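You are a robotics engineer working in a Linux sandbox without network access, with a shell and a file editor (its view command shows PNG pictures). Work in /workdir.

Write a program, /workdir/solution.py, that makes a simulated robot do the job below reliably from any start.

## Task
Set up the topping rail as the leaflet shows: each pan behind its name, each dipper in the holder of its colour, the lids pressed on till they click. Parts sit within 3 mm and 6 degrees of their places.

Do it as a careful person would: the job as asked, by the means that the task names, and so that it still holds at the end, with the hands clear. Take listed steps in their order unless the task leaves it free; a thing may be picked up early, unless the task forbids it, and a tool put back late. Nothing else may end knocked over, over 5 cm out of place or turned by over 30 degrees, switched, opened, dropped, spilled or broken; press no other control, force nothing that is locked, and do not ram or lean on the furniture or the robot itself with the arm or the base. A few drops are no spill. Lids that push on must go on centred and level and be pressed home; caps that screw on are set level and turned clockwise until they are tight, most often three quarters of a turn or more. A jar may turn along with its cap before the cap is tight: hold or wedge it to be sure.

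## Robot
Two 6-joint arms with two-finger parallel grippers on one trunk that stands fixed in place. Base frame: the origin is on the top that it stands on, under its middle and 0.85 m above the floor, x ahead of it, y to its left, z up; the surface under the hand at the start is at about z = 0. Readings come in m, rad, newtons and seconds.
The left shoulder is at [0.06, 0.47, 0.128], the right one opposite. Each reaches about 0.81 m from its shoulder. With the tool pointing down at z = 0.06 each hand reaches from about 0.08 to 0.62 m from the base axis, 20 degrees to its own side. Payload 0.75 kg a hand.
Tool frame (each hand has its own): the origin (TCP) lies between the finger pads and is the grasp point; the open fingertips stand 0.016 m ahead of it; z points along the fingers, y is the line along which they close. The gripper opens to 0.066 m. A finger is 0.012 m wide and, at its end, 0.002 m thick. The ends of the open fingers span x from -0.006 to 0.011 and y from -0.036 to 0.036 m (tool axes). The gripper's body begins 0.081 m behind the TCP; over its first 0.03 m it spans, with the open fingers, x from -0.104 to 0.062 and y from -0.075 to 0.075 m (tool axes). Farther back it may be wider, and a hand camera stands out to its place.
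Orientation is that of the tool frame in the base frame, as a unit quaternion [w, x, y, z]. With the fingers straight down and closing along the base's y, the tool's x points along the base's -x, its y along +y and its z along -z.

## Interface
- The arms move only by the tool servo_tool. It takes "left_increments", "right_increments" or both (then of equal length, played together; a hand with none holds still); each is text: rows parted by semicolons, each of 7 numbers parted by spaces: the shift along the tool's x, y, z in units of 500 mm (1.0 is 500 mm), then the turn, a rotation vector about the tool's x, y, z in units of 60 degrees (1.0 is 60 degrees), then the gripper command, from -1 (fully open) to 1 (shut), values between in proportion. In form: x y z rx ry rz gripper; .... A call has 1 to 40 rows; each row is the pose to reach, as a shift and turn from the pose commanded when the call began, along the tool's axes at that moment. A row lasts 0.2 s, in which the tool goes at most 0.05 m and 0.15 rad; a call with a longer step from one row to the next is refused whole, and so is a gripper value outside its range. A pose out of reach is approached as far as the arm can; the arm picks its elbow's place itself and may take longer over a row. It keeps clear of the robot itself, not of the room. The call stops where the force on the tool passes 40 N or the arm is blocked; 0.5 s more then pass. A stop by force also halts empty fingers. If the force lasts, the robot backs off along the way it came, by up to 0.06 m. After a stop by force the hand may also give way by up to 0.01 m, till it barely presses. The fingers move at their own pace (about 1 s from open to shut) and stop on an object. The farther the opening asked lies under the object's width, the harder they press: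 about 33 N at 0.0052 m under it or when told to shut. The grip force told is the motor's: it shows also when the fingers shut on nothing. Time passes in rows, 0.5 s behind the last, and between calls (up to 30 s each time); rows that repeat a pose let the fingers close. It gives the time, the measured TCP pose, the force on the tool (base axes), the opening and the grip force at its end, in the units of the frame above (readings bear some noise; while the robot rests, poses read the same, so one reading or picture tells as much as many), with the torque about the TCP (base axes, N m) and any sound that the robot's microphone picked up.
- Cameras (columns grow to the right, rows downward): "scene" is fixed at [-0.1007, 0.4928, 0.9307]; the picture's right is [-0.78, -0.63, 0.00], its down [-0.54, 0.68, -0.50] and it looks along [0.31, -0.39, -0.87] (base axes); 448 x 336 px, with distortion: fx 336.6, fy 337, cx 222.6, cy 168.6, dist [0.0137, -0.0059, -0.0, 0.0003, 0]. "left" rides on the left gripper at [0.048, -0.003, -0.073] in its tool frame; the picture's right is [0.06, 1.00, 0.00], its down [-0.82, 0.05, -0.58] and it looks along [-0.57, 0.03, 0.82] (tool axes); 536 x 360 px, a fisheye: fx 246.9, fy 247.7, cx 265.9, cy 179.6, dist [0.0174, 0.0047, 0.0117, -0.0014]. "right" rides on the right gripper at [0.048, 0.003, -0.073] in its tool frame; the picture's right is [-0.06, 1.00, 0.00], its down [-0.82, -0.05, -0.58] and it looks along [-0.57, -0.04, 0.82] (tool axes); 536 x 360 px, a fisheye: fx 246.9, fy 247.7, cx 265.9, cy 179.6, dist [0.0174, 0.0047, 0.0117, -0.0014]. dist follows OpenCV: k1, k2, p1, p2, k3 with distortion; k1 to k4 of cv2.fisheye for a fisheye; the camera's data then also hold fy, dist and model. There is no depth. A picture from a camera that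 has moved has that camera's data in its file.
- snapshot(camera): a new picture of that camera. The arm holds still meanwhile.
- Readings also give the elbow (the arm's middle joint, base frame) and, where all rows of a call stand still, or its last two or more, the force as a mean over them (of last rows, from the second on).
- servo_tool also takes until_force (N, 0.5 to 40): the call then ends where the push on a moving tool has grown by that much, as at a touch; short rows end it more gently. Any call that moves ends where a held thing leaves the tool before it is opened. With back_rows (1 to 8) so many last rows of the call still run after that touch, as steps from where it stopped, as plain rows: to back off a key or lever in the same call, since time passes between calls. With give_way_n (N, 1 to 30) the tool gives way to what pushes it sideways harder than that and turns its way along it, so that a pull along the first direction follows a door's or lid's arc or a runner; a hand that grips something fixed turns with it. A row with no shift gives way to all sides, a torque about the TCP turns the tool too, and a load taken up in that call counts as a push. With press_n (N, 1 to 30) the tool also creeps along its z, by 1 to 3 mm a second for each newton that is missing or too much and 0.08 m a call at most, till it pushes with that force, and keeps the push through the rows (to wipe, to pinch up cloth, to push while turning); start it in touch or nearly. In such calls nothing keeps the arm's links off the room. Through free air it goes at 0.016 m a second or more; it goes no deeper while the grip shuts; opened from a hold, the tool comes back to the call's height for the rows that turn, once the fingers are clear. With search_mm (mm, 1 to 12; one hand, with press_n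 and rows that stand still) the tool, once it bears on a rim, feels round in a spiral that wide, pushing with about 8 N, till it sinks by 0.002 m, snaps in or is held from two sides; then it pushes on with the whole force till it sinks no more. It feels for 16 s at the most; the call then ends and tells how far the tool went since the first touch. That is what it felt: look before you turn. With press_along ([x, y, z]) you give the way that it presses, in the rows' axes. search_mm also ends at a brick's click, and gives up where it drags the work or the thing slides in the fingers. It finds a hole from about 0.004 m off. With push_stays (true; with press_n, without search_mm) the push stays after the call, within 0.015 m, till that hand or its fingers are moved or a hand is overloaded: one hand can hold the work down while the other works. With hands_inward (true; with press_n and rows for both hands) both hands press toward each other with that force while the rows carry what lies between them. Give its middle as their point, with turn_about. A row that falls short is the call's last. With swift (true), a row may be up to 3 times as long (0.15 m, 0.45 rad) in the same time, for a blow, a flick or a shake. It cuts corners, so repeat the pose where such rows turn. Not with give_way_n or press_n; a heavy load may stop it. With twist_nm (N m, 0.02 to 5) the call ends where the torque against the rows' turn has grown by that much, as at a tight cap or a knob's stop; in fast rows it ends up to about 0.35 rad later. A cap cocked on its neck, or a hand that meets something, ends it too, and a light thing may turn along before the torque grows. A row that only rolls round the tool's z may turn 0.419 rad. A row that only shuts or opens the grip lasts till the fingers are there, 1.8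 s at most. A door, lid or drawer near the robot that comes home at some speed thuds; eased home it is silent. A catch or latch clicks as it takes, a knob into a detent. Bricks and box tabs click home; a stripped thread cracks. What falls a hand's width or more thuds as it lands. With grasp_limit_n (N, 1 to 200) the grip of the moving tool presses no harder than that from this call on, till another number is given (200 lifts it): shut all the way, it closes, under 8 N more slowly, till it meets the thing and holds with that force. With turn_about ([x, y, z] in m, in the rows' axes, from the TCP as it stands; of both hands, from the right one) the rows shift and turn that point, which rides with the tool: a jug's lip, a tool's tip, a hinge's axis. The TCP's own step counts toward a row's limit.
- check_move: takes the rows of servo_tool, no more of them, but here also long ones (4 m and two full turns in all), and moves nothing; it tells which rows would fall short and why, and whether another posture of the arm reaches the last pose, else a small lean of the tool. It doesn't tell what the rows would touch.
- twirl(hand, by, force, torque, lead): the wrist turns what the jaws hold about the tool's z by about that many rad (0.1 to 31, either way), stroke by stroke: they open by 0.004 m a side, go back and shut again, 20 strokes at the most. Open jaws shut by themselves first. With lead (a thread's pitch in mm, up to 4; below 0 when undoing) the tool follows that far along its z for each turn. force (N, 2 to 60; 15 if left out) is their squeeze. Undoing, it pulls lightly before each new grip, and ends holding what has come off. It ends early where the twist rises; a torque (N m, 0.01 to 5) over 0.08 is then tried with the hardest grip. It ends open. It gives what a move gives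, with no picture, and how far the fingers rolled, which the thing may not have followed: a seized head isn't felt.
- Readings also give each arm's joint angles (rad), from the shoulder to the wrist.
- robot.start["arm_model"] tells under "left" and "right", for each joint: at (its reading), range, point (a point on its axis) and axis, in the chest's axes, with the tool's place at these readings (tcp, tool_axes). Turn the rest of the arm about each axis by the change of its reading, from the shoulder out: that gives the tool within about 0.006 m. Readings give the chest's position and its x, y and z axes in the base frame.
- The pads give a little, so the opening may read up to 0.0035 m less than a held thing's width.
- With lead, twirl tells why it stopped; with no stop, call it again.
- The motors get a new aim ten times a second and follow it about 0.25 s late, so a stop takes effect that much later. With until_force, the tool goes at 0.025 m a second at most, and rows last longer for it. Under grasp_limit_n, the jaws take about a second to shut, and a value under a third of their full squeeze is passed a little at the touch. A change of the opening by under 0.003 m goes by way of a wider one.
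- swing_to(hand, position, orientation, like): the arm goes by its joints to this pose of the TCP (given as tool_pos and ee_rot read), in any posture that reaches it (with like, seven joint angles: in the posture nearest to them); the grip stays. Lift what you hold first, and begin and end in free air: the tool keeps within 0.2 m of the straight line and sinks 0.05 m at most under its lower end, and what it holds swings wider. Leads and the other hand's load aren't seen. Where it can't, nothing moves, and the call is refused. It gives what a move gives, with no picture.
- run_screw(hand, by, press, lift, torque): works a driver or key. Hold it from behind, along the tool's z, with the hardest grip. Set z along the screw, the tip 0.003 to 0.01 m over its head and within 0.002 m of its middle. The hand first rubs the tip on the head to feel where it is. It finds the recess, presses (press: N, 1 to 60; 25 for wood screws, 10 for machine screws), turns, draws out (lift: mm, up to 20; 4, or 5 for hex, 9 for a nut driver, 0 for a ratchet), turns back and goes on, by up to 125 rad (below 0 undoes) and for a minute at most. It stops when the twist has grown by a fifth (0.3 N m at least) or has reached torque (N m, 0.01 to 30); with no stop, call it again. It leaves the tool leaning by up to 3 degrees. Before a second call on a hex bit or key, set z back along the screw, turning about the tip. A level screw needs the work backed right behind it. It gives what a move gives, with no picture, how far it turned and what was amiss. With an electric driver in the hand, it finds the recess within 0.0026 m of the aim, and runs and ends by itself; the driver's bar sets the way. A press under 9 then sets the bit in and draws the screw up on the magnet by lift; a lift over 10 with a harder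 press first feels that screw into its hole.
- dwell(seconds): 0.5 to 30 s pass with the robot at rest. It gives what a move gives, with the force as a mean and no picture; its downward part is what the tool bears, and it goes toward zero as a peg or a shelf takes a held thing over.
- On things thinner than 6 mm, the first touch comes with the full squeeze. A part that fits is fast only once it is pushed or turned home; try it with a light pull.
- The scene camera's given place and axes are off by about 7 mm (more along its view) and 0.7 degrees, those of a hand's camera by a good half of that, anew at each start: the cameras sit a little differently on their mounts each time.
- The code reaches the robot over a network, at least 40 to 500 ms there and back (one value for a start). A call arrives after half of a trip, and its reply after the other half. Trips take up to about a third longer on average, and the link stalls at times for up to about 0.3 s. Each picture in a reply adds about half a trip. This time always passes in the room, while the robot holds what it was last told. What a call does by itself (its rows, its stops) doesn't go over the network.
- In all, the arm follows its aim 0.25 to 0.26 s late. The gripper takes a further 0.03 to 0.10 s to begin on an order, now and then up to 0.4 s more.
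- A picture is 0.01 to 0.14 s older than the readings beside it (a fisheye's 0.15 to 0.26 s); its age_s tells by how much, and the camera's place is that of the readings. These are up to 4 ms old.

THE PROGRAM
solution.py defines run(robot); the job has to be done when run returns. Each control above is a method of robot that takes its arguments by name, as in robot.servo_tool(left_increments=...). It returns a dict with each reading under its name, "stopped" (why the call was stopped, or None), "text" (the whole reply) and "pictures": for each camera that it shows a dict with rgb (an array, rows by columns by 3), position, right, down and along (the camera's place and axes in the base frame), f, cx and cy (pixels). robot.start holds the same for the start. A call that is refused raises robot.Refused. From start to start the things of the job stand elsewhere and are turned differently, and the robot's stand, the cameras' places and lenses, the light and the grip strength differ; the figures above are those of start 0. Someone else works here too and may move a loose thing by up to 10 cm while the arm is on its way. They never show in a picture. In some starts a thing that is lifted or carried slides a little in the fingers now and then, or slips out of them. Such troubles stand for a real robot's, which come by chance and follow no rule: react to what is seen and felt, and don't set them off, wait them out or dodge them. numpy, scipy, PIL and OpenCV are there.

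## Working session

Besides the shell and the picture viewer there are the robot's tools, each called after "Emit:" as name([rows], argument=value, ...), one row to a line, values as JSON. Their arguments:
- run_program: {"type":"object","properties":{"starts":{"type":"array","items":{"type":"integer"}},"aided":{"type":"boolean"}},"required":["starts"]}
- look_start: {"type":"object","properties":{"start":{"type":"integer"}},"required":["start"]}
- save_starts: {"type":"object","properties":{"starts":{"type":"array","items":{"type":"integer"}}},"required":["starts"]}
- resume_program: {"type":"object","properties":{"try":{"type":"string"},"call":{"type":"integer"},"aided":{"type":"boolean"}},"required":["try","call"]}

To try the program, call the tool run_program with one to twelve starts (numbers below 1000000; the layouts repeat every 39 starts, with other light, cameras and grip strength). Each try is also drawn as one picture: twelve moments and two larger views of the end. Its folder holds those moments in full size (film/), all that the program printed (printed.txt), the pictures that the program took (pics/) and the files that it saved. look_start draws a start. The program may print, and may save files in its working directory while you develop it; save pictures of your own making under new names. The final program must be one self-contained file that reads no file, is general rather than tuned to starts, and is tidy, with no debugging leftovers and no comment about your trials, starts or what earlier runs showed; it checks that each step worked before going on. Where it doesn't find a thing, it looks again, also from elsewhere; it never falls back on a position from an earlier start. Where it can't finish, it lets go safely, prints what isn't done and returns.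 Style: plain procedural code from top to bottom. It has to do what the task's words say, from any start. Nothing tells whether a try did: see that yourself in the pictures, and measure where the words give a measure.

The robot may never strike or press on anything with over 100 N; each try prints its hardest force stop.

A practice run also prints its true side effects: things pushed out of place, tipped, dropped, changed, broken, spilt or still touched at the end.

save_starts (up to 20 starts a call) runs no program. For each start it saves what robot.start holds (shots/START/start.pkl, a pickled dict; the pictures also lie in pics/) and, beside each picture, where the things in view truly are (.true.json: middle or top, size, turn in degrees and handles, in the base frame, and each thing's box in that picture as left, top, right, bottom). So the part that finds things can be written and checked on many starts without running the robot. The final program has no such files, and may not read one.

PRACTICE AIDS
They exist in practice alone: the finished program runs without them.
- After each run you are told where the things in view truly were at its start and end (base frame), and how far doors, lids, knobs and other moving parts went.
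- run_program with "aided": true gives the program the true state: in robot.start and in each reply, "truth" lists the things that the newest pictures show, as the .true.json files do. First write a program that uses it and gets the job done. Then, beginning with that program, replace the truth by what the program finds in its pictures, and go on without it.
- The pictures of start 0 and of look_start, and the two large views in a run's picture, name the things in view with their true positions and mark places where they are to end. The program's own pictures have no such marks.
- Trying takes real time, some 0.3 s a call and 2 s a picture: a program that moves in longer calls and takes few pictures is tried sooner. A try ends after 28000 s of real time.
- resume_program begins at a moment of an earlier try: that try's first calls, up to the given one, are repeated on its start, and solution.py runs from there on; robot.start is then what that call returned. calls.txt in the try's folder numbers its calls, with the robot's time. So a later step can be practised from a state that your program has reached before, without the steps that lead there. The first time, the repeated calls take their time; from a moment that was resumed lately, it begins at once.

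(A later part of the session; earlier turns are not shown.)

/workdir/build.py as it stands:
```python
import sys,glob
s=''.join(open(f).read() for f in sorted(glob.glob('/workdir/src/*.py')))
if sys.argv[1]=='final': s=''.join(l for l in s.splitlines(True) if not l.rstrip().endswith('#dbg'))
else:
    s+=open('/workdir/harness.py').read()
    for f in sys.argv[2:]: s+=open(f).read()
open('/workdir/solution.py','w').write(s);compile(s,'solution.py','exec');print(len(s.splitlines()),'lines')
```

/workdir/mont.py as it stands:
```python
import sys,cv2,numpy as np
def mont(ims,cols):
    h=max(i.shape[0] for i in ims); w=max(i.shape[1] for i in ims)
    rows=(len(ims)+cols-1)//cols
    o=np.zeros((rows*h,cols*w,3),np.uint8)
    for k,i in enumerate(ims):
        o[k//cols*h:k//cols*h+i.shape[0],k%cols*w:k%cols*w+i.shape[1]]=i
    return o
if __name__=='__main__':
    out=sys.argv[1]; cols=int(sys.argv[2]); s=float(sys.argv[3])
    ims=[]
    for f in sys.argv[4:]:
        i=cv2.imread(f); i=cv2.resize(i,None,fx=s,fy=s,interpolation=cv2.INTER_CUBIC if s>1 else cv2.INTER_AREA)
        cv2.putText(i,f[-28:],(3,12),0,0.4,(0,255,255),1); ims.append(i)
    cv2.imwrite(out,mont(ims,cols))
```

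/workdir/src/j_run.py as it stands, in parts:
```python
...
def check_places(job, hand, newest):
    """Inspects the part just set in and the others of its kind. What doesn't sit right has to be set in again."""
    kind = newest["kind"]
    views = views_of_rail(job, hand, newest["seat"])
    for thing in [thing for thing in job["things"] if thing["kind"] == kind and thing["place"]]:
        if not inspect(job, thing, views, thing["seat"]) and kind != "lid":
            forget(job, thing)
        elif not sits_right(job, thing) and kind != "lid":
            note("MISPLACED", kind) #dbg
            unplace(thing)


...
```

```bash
            if not todo: break
            try: t,g,place,T=plan_move(job,todo,places)
            except Trouble as e: s+=' FAIL';break
            h=g['hand'];boxes=obstacles(job,h,t)
            if place: T=job['rail']['pose']@T;b=waiting_pose(job,kind,release_pose(kind,T,g['tool'],loose_for(kind,g),boxes))
            else: b=raised(T@g['tool'],LOOK_HEIGHT)
            job['goal'][h]=b;t['pose']=T
            w3=find_way(job,h,b,PARKED[h],obstacles(job,h),loose_for(kind,g))
            s+=' %s%d'%(h[0],round(np.degrees(np.arccos(-g['tool'][2,2]))))+(' NOWAY' if w3 is None else '')
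            if place: todo=[o for o in todo if o is not t];places=[p for p in places if p is not place]
            else: s+='>(%d,%d)'%(T[0,3]*100,T[1,3]*100)
        out.append(s+(' LOOP' if todo and 'FAIL' not in s else ''))
    return ' | '.join(out)
if __name__=='__main__':
  for n in eval(sys.argv[1]):
    job=layout(n);t0=time.time();print(n,play_through(job),'%.0fs'%(time.time()-t0),len(job['failures']),WAYS[:4],flush=True);WAYS.clear()
E
export OMP_NUM_THREADS=1 OPENBLAS_NUM_THREADS=1; (python3 plantest.py "range(0,39,2)" > p0.txt 2>&1 &  python3 plantest.py "range(1,39,2)" > p1.txt 2>&1; wait); sort -n p0.txt p1.txt | cut -c1-170
```

```text
0 pack: l16 l33>(16,2) r8 | bar: r36 l36 | pan: l0 l10 l0>(16,0) r0 | lid: r0 r24 r36 | dipper: r0 r15 r30 25s 0 []
1 pack: l8 l32 | bar: r0 r12 | pan: l0 l10 l30 | lid: r0 r12 r24 | dipper: r15 r30 r45 19s 0 []
2 pack: l16 l32 | bar: r12 r12>(13,0) l0 | pan: l10 l10 l0>(16,0) r10 | lid: r12 r24 r0>(13,0) l0 | dipper: r0 r15 r30 26s 0 []
3 pack: r8 l8 | bar: r0 r0 | pan: l10 l0>(16,8) r10 l0>(16,8) r10 | lid: r0 r0 r0 | dipper: r0 r0 r15 33s 0 []
4 pack: l16 r8 | bar: r12 l12 | pan: l0 l10 l0>(16,0) r10 | lid: r0 r24 r0>(16,0) l0 | dipper: r0 r15 r30 18s 0 []
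5 pack: l16 l24 | bar: l0 r12 | pan: l0 l10 l30 | lid: r0 r24 r0>(16,0) l0 | dipper: r0 r15 r30 17s 0 []
6 pack: l8 r16 | bar: r0 l12 | pan: l0 l30 l0>(16,0) r0 | lid: r0 r12 r36 | dipper: r0 r0 r30 18s 0 []
7 pack: l8 l0>(16,5) r16 | bar: r0 r12 | pan: l0 l30 l20>(13,-12) r0 | lid: r0 r0 r12 | dipper: r0 r0 r15 23s 0 []
8 pack: r16 r16 | bar: r0 r0 | pan: l20 l0>(13,-6) r0 l0>(13,-6) r0 | lid: r0 r0 r12 | dipper: r0 r0 r0 26s 0 []
9 pack: r16 r8 | bar: r0 r0 | pan: l30 l0>(16,0) r0 l0>(16,0) r0 | lid: r0 r0 r12 | dipper: r0 r0 r0 27s 0 []
10 pack: r24 l8 | bar: r12 r0 | pan: l20 l0>(16,0) r10 l0>(16,0) r0 | lid: r0 r0 r24 | dipper: r0 r0 r15 20s 0 []
11 pack: l8 l8 | bar: l0 r0 | pan: l0 l20 l0>(16,0) r0 | lid: r0 r12 r36 | dipper: r15 r30 r0>(11,0) l0 42s 3 ['0.30', '0.30', '0.30']
12 pack: l8 l0>(16,2) r16 | bar: r0 r12 | pan: l10 l0>(16,0) r0 l10>(16,0) r0 | lid: r0 r0 r24 | dipper: r0 r0 r15 25s 0 []
13 pack: l8 r8 | bar: r12 r0 | pan: l10 l0>(16,0) r0 l0>(16,0) r0 | lid: r0 r0 r24 | dipper: r0 r0 r15 19s 0 []
14 pack: r8 l32 | bar: r24 r0 | pan: l20 l0>(16,0) r10 l0>(16,0) r0 | lid: r0 r12 r24 | dipper: r0 r0 r15 22s 0 []
15 pack: l8 r8 | bar: l0 r12 | pan: l0 l10 l0>(16,0) r10 | lid: r0 r24 r0>(16,0) l0 | dipper: r0 r15 r30 24s 0 []
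16 pack: r8 r16 | bar: r0 r0 | pan: l20 l0>(16,8) r10 l0>(16,8) r10 | lid: r0 r0 r0 | dipper: r0 r0 r0 29s 0 []
17 pack: l16 r8 | bar: r12 r36 | pan: l0 l10 l0>(16,0) r0 | lid: r12 r24 r36 | dipper: r0 r15 r30 17s 0 []
18 pack: l16 r8 | bar: l12 r12 | pan: l0 l10 l10>(16,0) r0 | lid: r0 r24 r12>(16,0) l0 | dipper: r0 r15 r30 22s 0 []
19 pack: l8 l0>(13,17) r32 | bar: r0 r14>(11,-21) r12 | pan: l10 l10 l30 | lid: r0 r12 r24 | dipper: r15 r30 r45 21s 0 []
20 pack: l8 l32 | bar: l12 r12 | pan: l0 l10 l0>(16,0) r0 | lid: r0 r24 r0>(13,0) l0 | dipper: r0 r15 r30 19s 0 []
21 pack: l8 r16 | bar: r12 l12 | pan: l0 l0 l30 | lid: r0 r24 r36 | dipper: r0 r15 r30 16s 0 []
22 pack: r16 l8 | bar: r12 r0 | pan: l10 l0>(16,0) r0 l0>(16,0) r0 | lid: r0 r0 r24 | dipper: r0 r0 r15 25s 0 []
23 pack: l16 r16 | bar: r12 r0>(16,0) l0 | pan: l0 l0 l30 | lid: r0 r24 r36 | dipper: r0 r15 r30 25s 0 []
24 pack: r24 l8 | bar: r0 r12 | pan: l10 l0>(16,0) r0 l0>(16,0) r0 | lid: r0 r0 r24 | dipper: r0 r0 r15 29s 0 []
25 pack: r8 l8 | bar: r0 r12 | pan: l10 l0>(16,0) r10 l0>(16,0) r0 | lid: r0 r12 r24 | dipper: r0 r0 r15 26s 0 []
26 pack: r8 r8 | bar: r12 r0 | pan: l10 l0>(16,0) r0 l0>(16,0) r0 | lid: r0 r0 r24 | dipper: r0 r0 r15 27s 0 []
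27 pack: l8 l24>(16,8) r8 | bar: l12 r0 | pan: l0 l30 l0>(16,0) r0 | lid: r0 r24 r36 | dipper: r0 r0 r30 30s 0 ['0.88']
28 pack: l16 r32 | bar: r0 r36 | pan: l0 l10 l30 | lid: r0 r0 r0 | dipper: r0 r0 r0 20s 0 []
29 pack: l16 r8 | bar: r12 r0>(13,0) l0 | pan: l0 l10 l10>(16,0) r10 | lid: r12 r24 r0>(16,0) l0 | dipper: r0 r15 r30 34s 0 []
30 pack: l8 l8 | bar: l12 r12 | pan: l0 l10 l10>(16,0) r10 | lid: r12 r24 r0>(13,0) l0 | dipper: r0 r15 r30 25s 0 []
31 pack: r8 l8 | bar: r0 r36 | pan: l10 l30 l0>(16,0) r0 | lid: r0 r12 r36 | dipper: r0 r0 r30 19s 0 []
32 pack: l16 r16 | bar: r12 r0 | pan: l0 l20 l0>(16,-3) r0 | lid: r0 r12 r24 | dipper: r0 r0 r15 19s 0 []
33 pack: r8 l24 | bar: r12 r0 | pan: l20 l10>(11,-9) r10 l10>(11,-9) r10 | lid: r0 r0 r0 | dipper: r0 r0 r0 23s 0 []
34 pack: l16 r16 | bar: r12 r36 | pan: l0 l10 l0>(16,0) r10 | lid: r0 r24 r0>(16,0) l0 | dipper: r0 r15 r30 26s 0 []
35 pack: l16 r16 | bar: r36 r12 | pan: l0 l10 l0>(16,0) r0 | lid: r0 r24 r36 | dipper: r0 r15 r30 20s 0 []
36 pack: l16 r16 | bar: r0 r12>(16,0) l0 | pan: l0 l10 l30 | lid: r0 r24 r36 | dipper: r0 r15 r30 25s 0 []
37 pack: l8 r8 | bar: r0 r0 | pan: l0 l10>(11,-9) r10 l10>(11,-9) r10 | lid: r0 r0 r12 | dipper: r0 r0 r0 20s 0 []
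38 pack: l16 r8 | bar: l0 r0 | pan: l0 l20 l0>(16,0) r0 | lid: r0 r12 r36 | dipper: r0 r0 r30 16s 0 []
```

```bash
cd /workdir && python3 build.py dev && cat > summ.py <<'E'
import sys,glob,pickle,re
from lib import *
def final_errors(L):
    """last true pose of each part in the rail frame"""
    return
for f in sorted(glob.glob('runs/%s_*/notes.txt'%sys.argv[1])):
    T=open(f).read().splitlines();out=[]
    for l in T:
        w=l.split()
        if not w: continue
        if w[0]=='MOVE': out.append('|%s%s@%s'%(w[1][:3],w[2][0].upper(),w[4]))
        elif w[0] in('RETRY','MISPLACED','SLID','REACH','FORGET','STOP'): out.append(w[0][:5]+(':'+w[1][:3] if w[0]=='FORGET' else ''))
        elif w[0]=='TROUBLE': out.append('[%s]'%' '.join(w[1:])[:60].replace('the ',''))
        elif w[0]=='drag' and out[-1]!='drag': out.append('drag')
        elif w[0]=='Traceback': out.append('CRASH')
    print(f[9:-10],' '.join(out)[:int(sys.argv[2]) if len(sys.argv)>2 else 900],T[-1][:22])
E
```

```text
1842 lines
```

Emit:
run_program(starts=[40,41,42,46,58,60,67,74], aided=true)

```text
start 40: the program ran to its end; ended at 806 s after 317 calls; force stops 1, the hardest at 40 N; side effects: none; picture: runs/017_start40/film.png
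truly, at the start (base frame, m): topping rail middle [0.326, 0.023, 0.043], turned 177.0 degrees; tapioca pan middle [0.388, 0.2, 0.033], turned -90.0 degrees; dipper middle [0.276, -0.254, 0.064], turned -88.0 degrees; mango jelly pan middle [0.239, 0.347, 0.033], turned -94.0 degrees; dipper middle [0.338, -0.252, 0.064], turned -88.0 degrees; red bean pan middle [0.394, 0.33, 0.033], turned -91.0 degrees; dipper middle [0.214, -0.257, 0.064], turned -88.0 degrees; ice pack middle [0.273, 0.21, 0.017], turned -92.0 degrees; support bar middle [0.29, -0.335, 0.013], turned 81.0 degrees; ice pack middle [0.115, 0.034, 0.011], turned 72.0 degrees; support bar middle [0.062, -0.278, 0.007], turned 54.0 degrees; pan lid middle [0.438, -0.299, 0.02], turned 74.0 degrees; pan lid middle [0.429, -0.423, 0.02], turned -88.0 degrees; pan lid middle [0.281, -0.431, 0.02], turned -167.0 degrees; right topping tray middle [0.338, -0.355, 0.005], turned -88.0 degrees; topping rail leaflet middle [0.616, 0.038, 0.133], turned -93.0 degrees
truly, at the end (base frame, m): topping rail middle [0.326, 0.023, 0.043], turned 177.0 degrees; tapioca pan middle [0.388, 0.2, 0.033], turned -90.0 degrees; dipper middle [0.271, -0.251, 0.064], turned -89.0 degrees; mango jelly pan middle [0.239, 0.347, 0.033], turned -94.0 degrees; dipper middle [0.338, -0.251, 0.064], turned -88.0 degrees; red bean pan middle [0.394, 0.33, 0.033], turned -91.0 degrees; dipper middle [0.214, -0.256, 0.064], turned -88.0 degrees; ice pack middle [0.261, -0.003, 0.017], turned 177.0 degrees; support bar middle [0.134, -0.028, 0.007], turned 0.0 degrees; ice pack middle [0.383, -0.007, 0.017], turned 178.0 degrees; support bar middle [0.279, -0.003, 0.078], turned -2.0 degrees; pan lid middle [0.438, -0.298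, 0.02], turned 74.0 degrees; pan lid middle [0.429, -0.423, 0.02], turned -88.0 degrees; pan lid middle [0.281, -0.431, 0.02], turned -167.0 degrees; right topping tray middle [0.338, -0.355, 0.005], turned -88.0 degrees; water pitcher lid middle [0.566, 0.538, 0.288], turned -111.0 degrees
truly, parts that move: pocket scale power key slides from 0 (shut) to 2 (open) mm: -0 at the start, -0 to -0 on the way, -0 at the end; coffee scale tare key slides from 0 (shut) to 2 (open) mm: -0 at the start, -0 to -0 on the way, -0 at the end; pocket scale tare key slides from 0 (shut) to 2 (open) mm: -0 at the start, -0 to -0 on the way, -0 at the end; middle bench drawer slides from 0 (shut) to 340 (open) mm: 0 at the start, 0 to 0 on the way, 0 at the end
Trying again, as the bar can't be set in with this grip.
Trying again, as the right arm was stopped: stopped in row 9 (right hand): the force on the tool passed its limit at 40 N (the readings are from after the stop); the commanded pose is now the measured one.
Trying again, as no hand can bring the bar to its place.
Trying again, as no hand can bring the bar to its place.
Trying again, as no hand can bring the bar to its place.
Trying again, as no hand can bring the bar to its place.
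Trying again, as no hand can bring the bar to its place.
Trying again, as no hand can bring the bar to its place.
Trying again, as no hand can bring the bar to its place.
Trying again, as no hand can bring the bar to its place.
Trying again, as no hand can bring the bar to its place.
Trying again, as no hand can bring the bar to its place.
Trying again, as no hand can bring the bar to its place.
Trying again, as no hand can bring the bar to its place.
Trying again, as no hand can bring the bar to its place.
Not in place: bar, black pan, yellow pan, red pan, lid, lid, lid, black dipper, yellow dipper, red dipper.

start 41: the program ran to its end; ended at 1465 s after 631 calls; force stops 0; side effects: none; picture: runs/017_start41/film.png
truly, at the start (base frame, m): topping rail middle [0.35, 0.044, 0.043], turned -90.0 degrees; tapioca pan middle [0.456, 0.28, 0.033], turned -25.0 degrees; dipper middle [0.265, -0.15, 0.064], turned -92.0 degrees; mango jelly pan middle [0.28, 0.415, 0.033], turned -89.0 degrees; dipper middle [0.327, -0.152, 0.064], turned -92.0 degrees; red bean pan middle [0.435, 0.414, 0.033], turned -86.0 degrees; dipper middle [0.203, -0.148, 0.064], turned -92.0 degrees; ice pack middle [0.057, 0.29, 0.011], turned 103.0 degrees; support bar middle [0.576, -0.356, 0.007], turned -45.0 degrees; ice pack middle [0.112, 0.138, 0.011], turned -140.0 degrees; support bar middle [0.23, -0.261, 0.013], turned 95.0 degrees; pan lid middle [0.409, -0.209, 0.02], turned -92.0 degrees; pan lid middle [0.404, -0.33, 0.02], turned -92.0 degrees; pan lid middle [0.246, -0.333, 0.02], turned -92.0 degrees; left topping tray middle [0.358, 0.35, 0.005], turned -87.0 degrees; right topping tray middle [0.319, -0.255, 0.005], turned -92.0 degrees
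truly, at the end (base frame, m): topping rail middle [0.35, 0.044, 0.043], turned -90.0 degrees; tapioca pan middle [0.463, 0.271, 0.034], turned -25.0 degrees; dipper middle [0.265, -0.15, 0.064], turned -92.0 degrees; mango jelly pan middle [0.376, 0.044, 0.062], turned -90.0 degrees; dipper middle [0.327, -0.152, 0.064], turned -92.0 degrees; red bean pan middle [0.435, 0.414, 0.033], turned -86.0 degrees; dipper middle [0.203, -0.148, 0.064], turned -92.0 degrees; ice pack middle [0.378, 0.104, 0.017], turned -89.0 degrees; support bar middle [0.378, 0.089, 0.078], turned 90.0 degrees; ice pack middle [0.376, -0.021, 0.017], turned -90.0 degrees; support bar middle [0.377, -0.001, 0.078], turned -90.0 degrees; pan lid middle [0.409, -0.209, 0.02], turned -92.0 degrees; pan lid middle [0.404, -0.33, 0.02], turned -92.0 degrees; pan lid middle [0.286, -0.328, 0.02], turned -92.0 degrees; left topping tray middle [0.359, 0.349, 0.005], turned -87.0 degrees; right topping tray middle [0.319, -0.255, 0.005], turned -92.0 degrees
truly, parts that move: middle bench drawer slides from 0 (shut) to 340 (open) mm: 0 at the start, 0 to 0 on the way, 0 at the end; coffee scale power key slides from 0 (shut) to 2 (open) mm: -0 at the start, -0 to -0 on the way, -0 at the end; coffee scale tare key slides from 0 (shut) to 2 (open) mm: -0 at the start, -0 to -0 on the way, -0 at the end; pocket scale power key slides from 0 (shut) to 2 (open) mm: -0 at the start, -0 to -0 on the way, -0 at the end; pocket scale tare key slides from 0 (shut) to 2 (open) mm: -0 at the start, -0 to -0 on the way, -0 at the end
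Trying again, as something was moved.
Trying again, as the left hand doesn't get to its goal.
Trying again, as the left hand doesn't get to its goal.
Trying again, as the left hand doesn't get to its goal.
Trying again, as the left hand doesn't get to its goal.
Trying again, as the left hand doesn't get to its goal.
Trying again, as the pan can't be set in with this grip.
Trying again, as the rail isn't where it was.
Trying again, as no hand can bring the pan to its place.
Trying again, as no hand can bring the pan to its place.
Trying again, as no hand can bring the pan to its place.
Trying again, as no hand can bring the pan to its place.
Trying again, as no hand can bring the pan to its place.
Trying again, as no hand can bring the pan to its place.
Trying again, as no hand can bring the pan to its place.
Trying again, as no hand can bring the pan to its place.
Not in place: black pan, red pan, lid, lid, lid, black dipper, yellow dipper, red dipper.

start 42: the program ran to its end; ended at 1056 s after 522 calls; force stops 1, the hardest at 40 N; side effects: none; picture: runs/017_start42/film.png
truly, at the start (base frame, m): topping rail middle [0.294, -0.111, 0.043], turned 90.0 degrees; tapioca pan middle [0.36, 0.123, 0.033], turned -95.0 degrees; dipper middle [0.237, -0.359, 0.064], turned -89.0 degrees; mango jelly pan middle [0.224, 0.281, 0.033], turned -99.0 degrees; dipper middle [0.299, -0.358, 0.064], turned -89.0 degrees; red bean pan middle [0.376, 0.252, 0.033], turned -96.0 degrees; dipper middle [0.175, -0.361, 0.064], turned -89.0 degrees; ice pack middle [0.247, 0.142, 0.017], turned -97.0 degrees; support bar middle [0.226, -0.418, 0.013], turned -89.0 degrees; ice pack middle [0.045, -0.152, 0.011], turned -56.0 degrees; support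 bar middle [0.227, -0.46, 0.013], turned -89.0 degrees; pan lid middle [0.384, -0.409, 0.02], turned -89.0 degrees; pan lid middle [0.387, -0.531, 0.02], turned -89.0 degrees; pan lid middle [0.229, -0.543, 0.02], turned -89.0 degrees; water pitcher lid middle [0.566, 0.438, 0.288], turned -111.0 degrees; water pitcher middle [0.549, 0.444, 0.15], turned -111.0 degrees
truly, at the end (base frame, m): topping rail middle [0.294, -0.111, 0.043], turned 90.0 degrees; tapioca pan middle [0.36, 0.123, 0.033], turned -95.0 degrees; dipper middle [0.239, -0.359, 0.064], turned -78.0 degrees; mango jelly pan middle [0.224, 0.281, 0.033], turned -99.0 degrees; dipper middle [0.299, -0.358, 0.064], turned -88.0 degrees; red bean pan middle [0.376, 0.252, 0.033], turned -96.0 degrees; dipper middle [0.173, -0.362, 0.064], turned -98.0 degrees; ice pack middle [0.266, -0.046, 0.017], turned 89.0 degrees; support bar middle [0.24, -0.41, 0.013], turned -89.0 degrees; ice pack middle [0.267, -0.172, 0.017], turned 90.0 degrees; support bar middle [0.266, -0.156, 0.078], turned -90.0 degrees; pan lid middle [0.384, -0.409, 0.02], turned -89.0 degrees; pan lid middle [0.387, -0.531, 0.02], turned -89.0 degrees; pan lid middle [0.229, -0.542, 0.02], turned -89.0 degrees; right topping tray middle [0.297, -0.461, 0.005], turned -89.0 degrees; water pitcher lid middle [0.566, 0.438, 0.288], turned -111.0 degrees
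truly, parts that move: pocket scale tare key slides from 0 (shut) to 2 (open) mm: -0 at the start, -0 to -0 on the way, -0 at the end; pocket scale power key slides from 0 (shut) to 2 (open) mm: -0 at the start, -0 to -0 on the way, -0 at the end; coffee scale tare key slides from 0 (shut) to 2 (open) mm: -0 at the start, -0 to -0 on the way, -0 at the end; middle bench drawer slides from 0 (shut) to 340 (open) mm: 0 at the start, 0 to 0 on the way, 0 at the end
Trying again, as the pack isn't where it was.
Trying again, as the fingers didn't get to the bar.
Trying again, as the fingers didn't get to the bar.
Trying again, as the fingers didn't get to the bar.
Trying again, as the fingers didn't get to the bar.
Trying again, as the fingers didn't get to the bar.
Trying again, as the fingers didn't get to the bar.
Trying again, as the fingers didn't get to the bar.
Trying again, as the fingers didn't get to the bar.
Trying again, as the fingers didn't get to the bar.
Trying again, as the fingers didn't get to the bar.
Trying again, as the right hand doesn't get to its goal.
Trying again, as the fingers didn't get to the bar.
Trying again, as the right hand doesn't get to its goal.
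Trying again, as the right arm was stopped: stopped in row 8 (right hand): the force on the tool passed its limit at 40 N (the readings are from after the stop); the commanded pose is now the measured one.
Trying again, as the right hand doesn't get to its goal.
Not in place: bar, black pan, yellow pan, red pan, lid, lid, lid, black dipper, yellow dipper, red dipper.

start 46: the program ran to its end; ended at 2151 s after 584 calls; force stops 0; side effects: none; picture: runs/017_start46/film.png
truly, at the start (base frame, m): topping rail middle [0.3, -0.057, 0.043], turned -89.0 degrees; tapioca pan middle [0.447, 0.198, 0.033], turned -81.0 degrees; dipper middle [0.268, -0.257, 0.064], turned -89.0 degrees; mango jelly pan middle [0.276, 0.318, 0.033], turned -85.0 degrees; dipper middle [0.33, -0.256, 0.064], turned -89.0 degrees; red bean pan middle [0.431, 0.327, 0.033], turned -82.0 degrees; dipper middle [0.206, -0.258, 0.064], turned -89.0 degrees; ice pack middle [0.333, 0.189, 0.017], turned -83.0 degrees; support bar middle [0.474, -0.618, 0.007], turned 113.0 degrees; ice pack middle [0.255, 0.179, 0.017], turned -83.0 degrees; support bar middle [0.098, -0.125, 0.007], turned 123.0 degrees; pan lid middle [0.415, -0.307, 0.02], turned -89.0 degrees; pan lid middle [0.429, -0.439, 0.02], turned 101.0 degrees; pan lid middle [0.275, -0.422, 0.02], turned 137.0 degrees; left topping tray middle [0.359, 0.258, 0.005], turned -83.0 degrees; right topping tray middle [0.328, -0.359, 0.005], turned -89.0 degrees
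truly, at the end (base frame, m): topping rail middle [0.3, -0.057, 0.043], turned -89.0 degrees; tapioca pan middle [0.447, 0.198, 0.033], turned -81.0 degrees; dipper middle [0.268, -0.257, 0.064], turned -89.0 degrees; mango jelly pan middle [0.276, 0.318, 0.033], turned -85.0 degrees; dipper middle [0.33, -0.256, 0.064], turned -89.0 degrees; red bean pan middle [0.431, 0.327, 0.033], turned -82.0 degrees; dipper middle [0.206, -0.258, 0.064], turned -89.0 degrees; ice pack middle [0.328, -0.12, 0.017], turned -89.0 degrees; support bar middle [0.474, -0.618, 0.007], turned 113.0 degrees; ice pack middle [0.327, 0.004, 0.017], turned -89.0 degrees; support bar middle [0.083, -0.029, 0.007], turned 123.0 degrees; pan lid middle [0.415, -0.307, 0.02], turned -89.0 degrees; pan lid middle [0.429, -0.439, 0.02], turned 101.0 degrees; pan lid middle [0.275, -0.422, 0.02], turned 137.0 degrees; right topping tray middle [0.328, -0.359, 0.005], turned -89.0 degrees; left topping tray middle [0.359, 0.258, 0.005], turned -83.0 degrees
truly, parts that move: middle bench drawer slides from 0 (shut) to 340 (open) mm: 0 at the start, 0 to 0 on the way, 0 at the end; coffee scale tare key slides from 0 (shut) to 2 (open) mm: -0 at the start, -0 to -0 on the way, -0 at the end
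Trying again, as the bar isn't where it was.
Trying again, as no free way for the bar.
Trying again, as no free way for the bar.
Trying again, as no free way for the bar.
Trying again, as no free way for the bar.
Trying again, as no free way for the bar.
Trying again, as no free way for the bar.
Trying again, as no free way for the bar.
Trying again, as no free way for the bar.
Trying again, as no free way for the bar.
Trying again, as no free way for the bar.
Trying again, as no free way for the bar.
Trying again, as no free way for the bar.
Trying again, as no free way for the bar.
Trying again, as no free way for the bar.
Trying again, as no free way for the bar.
Not in place: bar, bar, black pan, yellow pan, red pan, lid, lid, lid, black dipper, yellow dipper, red dipper.

start 58: the program ran to its end; ended at 1076 s after 501 calls; force stops 1, the hardest at 40 N; side effects: none; picture: runs/017_start58/film.png
truly, at the start (base frame, m): topping rail middle [0.324, 0.013, 0.043], turned 178.0 degrees; tapioca pan middle [0.44, 0.265, 0.033], turned -89.0 degrees; dipper middle [0.271, -0.183, 0.064], turned -102.0 degrees; mango jelly pan middle [0.286, 0.407, 0.033], turned -93.0 degrees; dipper middle [0.331, -0.196, 0.064], turned -102.0 degrees; red bean pan middle [0.441, 0.395, 0.033], turned -90.0 degrees; dipper middle [0.21, -0.171, 0.064], turned -102.0 degrees; ice pack middle [0.325, 0.271, 0.017], turned -91.0 degrees; support bar middle [0.614, -0.222, 0.007], turned 30.0 degrees; ice pack middle [0.072, 0.159, 0.011], turned -77.0 degrees; support bar middle [0.217, -0.271, 0.013], turned 64.0 degrees; pan lid middle [0.402, -0.266, 0.02], turned -102.0 degrees; pan lid middle [0.377, -0.385, 0.02], turned -102.0 degrees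; pan lid middle [0.221, -0.36, 0.02], turned -102.0 degrees; right topping tray middle [0.306, -0.296, 0.005], turned -102.0 degrees; left topping tray middle [0.36, 0.336, 0.005], turned -91.0 degrees
truly, at the end (base frame, m): topping rail middle [0.324, 0.013, 0.043], turned 178.0 degrees; tapioca pan middle [0.411, -0.018, 0.062], turned -2.0 degrees; dipper middle [0.269, -0.182, 0.064], turned -97.0 degrees; mango jelly pan middle [0.323, -0.016, 0.062], turned -2.0 degrees; dipper middle [0.332, -0.199, 0.064], turned -93.0 degrees; red bean pan middle [0.232, -0.01, 0.062], turned 178.0 degrees; dipper middle [0.21, -0.17, 0.064], turned -102.0 degrees; ice pack middle [0.381, -0.018, 0.017], turned 178.0 degrees; support bar middle [0.279, -0.013, 0.078], turned -2.0 degrees; ice pack middle [0.259, -0.013, 0.017], turned 178.0 degrees; support bar middle [0.368, -0.016, 0.078], turned -2.0 degrees; pan lid middle [0.402, -0.266, 0.02], turned -102.0 degrees; pan lid middle [0.377, -0.385, 0.02], turned -102.0 degrees; pan lid middle [0.221, -0.36, 0.02], turned -102.0 degrees; left topping tray middle [0.36, 0.336, 0.005], turned -91.0 degrees; right topping tray middle [0.306, -0.296, 0.005], turned -102.0 degrees
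truly, parts that move: middle bench drawer slides from 0 (shut) to 340 (open) mm: 0 at the start, 0 to 0 on the way, 0 at the end; coffee scale tare key slides from 0 (shut) to 2 (open) mm: -0 at the start, -0 to -0 on the way, -0 at the end; coffee scale power key slides from 0 (shut) to 2 (open) mm: -0 at the start, -0 to -0 on the way, -0 at the end
Trying again, as the right arm was stopped: stopped in row 5 (right hand): the force on the tool passed its limit at 40 N (the readings are from after the stop); the commanded pose is now the measured one.
Trying again, as no free way for the right hand.
Trying again, as the left hand doesn't get to its goal.
Trying again, as no hand can bring the pan to its place.
Trying again, as no hand can bring the pan to its place.
Trying again, as no hand can bring the pan to its place.
Trying again, as no hand can bring the pan to its place.
Trying again, as no hand can bring the pan to its place.
Trying again, as no hand can bring the pan to its place.
Trying again, as no hand can bring the pan to its place.
Trying again, as no hand can bring the pan to its place.
Trying again, as no hand can bring the pan to its place.
Trying again, as no hand can bring the pan to its place.
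Trying again, as no hand can bring the pan to its place.
Trying again, as no hand can bring the pan to its place.
Not in place: black pan, yellow pan, red pan, lid, lid, lid, black dipper, yellow dipper, red dipper.

start 60: the program ran to its end; ended at 637 s after 260 calls; force stops 0; side effects: none; picture: runs/017_start60/film.png
truly, at the start (base frame, m): topping rail middle [0.325, 0.048, 0.043], turned -92.0 degrees; tapioca pan middle [0.41, 0.275, 0.033], turned -94.0 degrees; dipper middle [0.286, -0.184, 0.064], turned -90.0 degrees; mango jelly pan middle [0.277, 0.444, 0.033], turned 17.0 degrees; dipper middle [0.348, -0.183, 0.064], turned -90.0 degrees; red bean pan middle [0.411, 0.408, 0.033], turned 77.0 degrees; dipper middle [0.224, -0.184, 0.064], turned -90.0 degrees; ice pack middle [0.284, 0.307, 0.017], turned -96.0 degrees; support bar middle [0.491, 0.046, 0.007], turned -160.0 degrees; ice pack middle [0.148, -0.036, 0.011], turned 52.0 degrees; support bar middle [0.113, -0.212, 0.007], turned 169.0 degrees; pan lid middle [0.433, -0.236, 0.02], turned -90.0 degrees; pan lid middle [0.433, -0.358, 0.02], turned -90.0 degrees; pan lid middle [0.258, -0.348, 0.02], turned 37.0 degrees; right topping tray middle [0.345, -0.286, 0.005], turned -90.0 degrees; left topping tray middle [0.326, 0.368, 0.005], turned -96.0 degrees
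truly, at the end (base frame, m): topping rail middle [0.325, 0.048, 0.043], turned -92.0 degrees; tapioca pan middle [0.41, 0.275, 0.033], turned -94.0 degrees; dipper middle [0.286, -0.184, 0.064], turned -90.0 degrees; mango jelly pan middle [0.277, 0.444, 0.033], turned 17.0 degrees; dipper middle [0.348, -0.183, 0.064], turned -90.0 degrees; red bean pan middle [0.411, 0.408, 0.033], turned 77.0 degrees; dipper middle [0.224, -0.184, 0.064], turned -90.0 degrees; ice pack middle [0.355, 0.108, 0.017], turned -92.0 degrees; support bar middle [0.491, 0.046, 0.007], turned -160.0 degrees; ice pack middle [0.149, -0.034, 0.011], turned 52.0 degrees; support bar middle [0.113, -0.212, 0.007], turned 169.0 degrees; pan lid middle [0.433, -0.236, 0.02], turned -90.0 degrees; pan lid middle [0.433, -0.358, 0.02], turned -90.0 degrees; pan lid middle [0.258, -0.348, 0.02], turned 37.0 degrees; left topping tray middle [0.326, 0.368, 0.005], turned -96.0 degrees; right topping tray middle [0.345, -0.286, 0.005], turned -90.0 degrees
truly, parts that move: middle bench drawer slides from 0 (shut) to 340 (open) mm: 0 at the start, 0 to 0 on the way, 0 at the end; pocket scale tare key slides from 0 (shut) to 2 (open) mm: -0 at the start, -0 to -0 on the way, -0 at the end; coffee scale tare key slides from 0 (shut) to 2 (open) mm: -0 at the start, -0 to -0 on the way, -0 at the end; coffee scale power key slides from 0 (shut) to 2 (open) mm: -0 at the start, -0 to -0 on the way, -0 at the end
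Trying again, as the pack can't be set in with this grip.
Trying again, as no hand can bring the pack to its place.
Trying again, as no hand can bring the pack to its place.
Trying again, as no hand can bring the pack to its place.
Trying again, as no hand can bring the pack to its place.
Trying again, as no hand can bring the pack to its place.
Trying again, as no hand can bring the pack to its place.
Trying again, as no hand can bring the pack to its place.
Trying again, as no hand can bring the pack to its place.
Trying again, as no hand can bring the pack to its place.
Trying again, as no hand can bring the pack to its place.
Trying again, as no hand can bring the pack to its place.
Trying again, as no hand can bring the pack to its place.
Not in place: pack, pack, bar, bar, black pan, yellow pan, red pan, lid, lid, lid, black dipper, yellow dipper, red dipper.

start 67: the program ran to its end; ended at 2978 s after 653 calls; force stops 0; side effects: none; picture: runs/017_start67/film.png
truly, at the start (base frame, m): topping rail middle [0.266, -0.049, 0.043], turned -21.0 degrees; tapioca pan middle [0.399, 0.196, 0.033], turned -82.0 degrees; dipper middle [0.219, -0.312, 0.064], turned -87.0 degrees; mango jelly pan middle [0.231, 0.32, 0.033], turned -86.0 degrees; dipper middle [0.281, -0.308, 0.064], turned -87.0 degrees; red bean pan middle [0.387, 0.325, 0.033], turned -83.0 degrees; dipper middle [0.157, -0.316, 0.064], turned -87.0 degrees; ice pack middle [0.266, 0.225, 0.017], turned -176.0 degrees; support bar middle [0.211, -0.37, 0.013], turned -87.0 degrees; ice pack middle [0.036, 0.2, 0.011], turned 122.0 degrees; support bar middle [0.066, -0.345, 0.007], turned -95.0 degrees; pan lid middle [0.368, -0.356, 0.02], turned -87.0 degrees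; pan lid middle [0.376, -0.478, 0.02], turned -87.0 degrees; pan lid middle [0.237, -0.48, 0.02], turned 41.0 degrees; topping rail leaflet middle [0.605, -0.058, 0.133], turned -93.0 degrees; left topping tray middle [0.313, 0.258, 0.005], turned -84.0 degrees
truly, at the end (base frame, m): topping rail middle [0.266, -0.049, 0.043], turned -21.0 degrees; tapioca pan middle [0.399, 0.196, 0.033], turned -82.0 degrees; dipper middle [0.219, -0.312, 0.064], turned -86.0 degrees; mango jelly pan middle [0.231, 0.32, 0.033], turned -86.0 degrees; dipper middle [0.281, -0.308, 0.064], turned -87.0 degrees; red bean pan middle [0.387, 0.325, 0.033], turned -83.0 degrees; dipper middle [0.157, -0.316, 0.064], turned -87.0 degrees; ice pack middle [0.22, -0.002, 0.017], turned -21.0 degrees; support bar middle [0.234, -0.007, 0.078], turned 160.0 degrees; ice pack middle [0.335, -0.047, 0.017], turned -20.0 degrees; support bar middle [0.066, -0.345, 0.007], turned -95.0 degrees; pan lid middle [0.368, -0.356, 0.02], turned -87.0 degrees; pan lid middle [0.376, -0.478, 0.02], turned -87.0 degrees; pan lid middle [0.236, -0.48, 0.02], turned 41.0 degrees; right topping tray middle [0.283, -0.411, 0.005], turned -87.0 degrees; water pitcher middle [0.549, 0.494, 0.15], turned -111.0 degrees
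truly, parts that move: coffee scale tare key slides from 0 (shut) to 2 (open) mm: -0 at the start, -0 to -0 on the way, -0 at the end; pocket scale tare key slides from 0 (shut) to 2 (open) mm: -0 at the start, -0 to -0 on the way, -0 at the end; middle bench drawer slides from 0 (shut) to 340 (open) mm: 0 at the start, 0 to 0 on the way, 0 at the end
Trying again, as no free way for the bar.
Trying again, as no free way for the bar.
Trying again, as no free way for the bar.
Trying again, as no free way for the bar.
Trying again, as no free way for the bar.
Trying again, as no free way for the bar.
Trying again, as no free way for the bar.
Trying again, as no free way for the bar.
Trying again, as no free way for the bar.
Trying again, as no free way for the bar.
Trying again, as no free way for the bar.
Trying again, as no free way for the bar.
Trying again, as no free way for the bar.
Trying again, as no free way for the bar.
Trying again, as no free way for the bar.
Not in place: bar, black pan, yellow pan, red pan, lid, lid, lid, black dipper, yellow dipper, red dipper.

start 74: the program ran to its end; ended at 3451 s after 645 calls; force stops 0; side effects: none; picture: runs/017_start74/film.png
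truly, at the start (base frame, m): topping rail middle [0.343, 0.032, 0.043], turned -87.0 degrees; tapioca pan middle [0.433, 0.295, 0.033], turned -82.0 degrees; dipper middle [0.314, -0.166, 0.064], turned -90.0 degrees; mango jelly pan middle [0.249, 0.429, 0.033], turned 139.0 degrees; dipper middle [0.376, -0.166, 0.064], turned -90.0 degrees; red bean pan middle [0.42, 0.425, 0.033], turned -83.0 degrees; dipper middle [0.252, -0.167, 0.064], turned -90.0 degrees; ice pack middle [0.318, 0.288, 0.017], turned -84.0 degrees; support bar middle [0.51, -0.042, 0.007], turned 178.0 degrees; ice pack middle [0.14, 0.09, 0.011], turned -39.0 degrees; support bar middle [0.346, -0.512, 0.007], turned 55.0 degrees; pan lid middle [0.46, -0.218, 0.02], turned -90.0 degrees; pan lid middle [0.461, -0.34, 0.02], turned -90.0 degrees; pan lid middle [0.303, -0.349, 0.02], turned -90.0 degrees; right topping tray middle [0.372, -0.269, 0.005], turned -90.0 degrees; left topping tray middle [0.346, 0.357, 0.005], turned -84.0 degrees
truly, at the end (base frame, m): topping rail middle [0.343, 0.032, 0.043], turned -87.0 degrees; tapioca pan middle [0.433, 0.295, 0.033], turned -82.0 degrees; dipper middle [0.314, -0.166, 0.064], turned -90.0 degrees; mango jelly pan middle [0.249, 0.429, 0.033], turned 139.0 degrees; dipper middle [0.376, -0.166, 0.064], turned -90.0 degrees; red bean pan middle [0.42, 0.425, 0.033], turned -83.0 degrees; dipper middle [0.252, -0.167, 0.064], turned -90.0 degrees; ice pack middle [0.368, 0.093, 0.017], turned -88.0 degrees; support bar middle [0.51, -0.042, 0.007], turned 178.0 degrees; ice pack middle [0.373, -0.032, 0.017], turned -88.0 degrees; support bar middle [0.4, -0.57, 0.007], turned 55.0 degrees; pan lid middle [0.46, -0.218, 0.02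], turned -90.0 degrees; pan lid middle [0.461, -0.34, 0.02], turned -90.0 degrees; pan lid middle [0.303, -0.349, 0.02], turned -90.0 degrees; left topping tray middle [0.346, 0.357, 0.005], turned -84.0 degrees; right topping tray middle [0.372, -0.269, 0.005], turned -90.0 degrees
truly, parts that move: middle bench drawer slides from 0 (shut) to 340 (open) mm: 0 at the start, 0 to 0 on the way, 0 at the end; coffee scale tare key slides from 0 (shut) to 2 (open) mm: -0 at the start, -0 to -0 on the way, -0 at the end; coffee scale power key slides from 0 (shut) to 2 (open) mm: -0 at the start, -0 to -0 on the way, -0 at the end; pocket scale power key slides from 0 (shut) to 2 (open) mm: -0 at the start, -0 to -0 on the way, -0 at the end
Trying again, as the right hand doesn't get to its goal.
Trying again, as the bar isn't where it was.
Trying again, as the bar can't be set in with this grip.
Trying again, as the bar can't be set in with this grip.
Trying again, as no free way for the bar.
Trying again, as no free way for the bar.
Trying again, as no free way for the bar.
Trying again, as no free way for the bar.
Trying again, as no free way for the bar.
Trying again, as no free way for the bar.
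Trying again, as no free way for the bar.
Trying again, as no free way for the bar.
Trying again, as no free way for the bar.
Trying again, as no free way for the bar.
Trying again, as no free way for the bar.
Trying again, as no free way for the bar.
Not in place: bar, bar, black pan, yellow pan, red pan, lid, lid, lid, black dipper, yellow dipper, red dipper.
```

```bash
cd /workdir && wc -l src/* && ls && ls runs | tail -20
```

```text
   72 src/a_base.py
   73 src/b_arm.py
  184 src/c_shapes.py
  181 src/d_see.py
   65 src/e_find.py
  302 src/f_move.py
  267 src/g_survey.py
  175 src/h_plan.py
  294 src/i_work.py
  182 src/j_run.py
 1795 total
P0.pkl
ba.py
ba0.pkl
ba1.pkl
ba1.py
bart.py
build.py
cal.pkl
cal0.py
capt.py
capv.py
chg.py
data.py
dbgway.py
ed.py
errs.pkl
exp1.py
exp2.py
exp3.py
exp4.py
exp5.py
explib.py
fr.py
harness.py
jl.py
kin.py
kincal0.py
kincal1.py
kincal2.py
leaf.py
lib.py
mont.py
mv.py
p0.txt
p1.txt
partfit.py
pics
plantest.py
railfit.py
runs
shots
show.py
solution.py
src
src_ba
src_v1
src_v2
start0
summ.py
t.py
up.py
v
vis.py
x1.py
x2.py
014_start42
014_start46
014_start58
015_start40
015_start41
015_start42
015_start46
015_start58
015_start60
015_start67
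015_start74
016_start58
017_start40
017_start41
017_start42
017_start46
017_start58
017_start60
017_start67
017_start74
```

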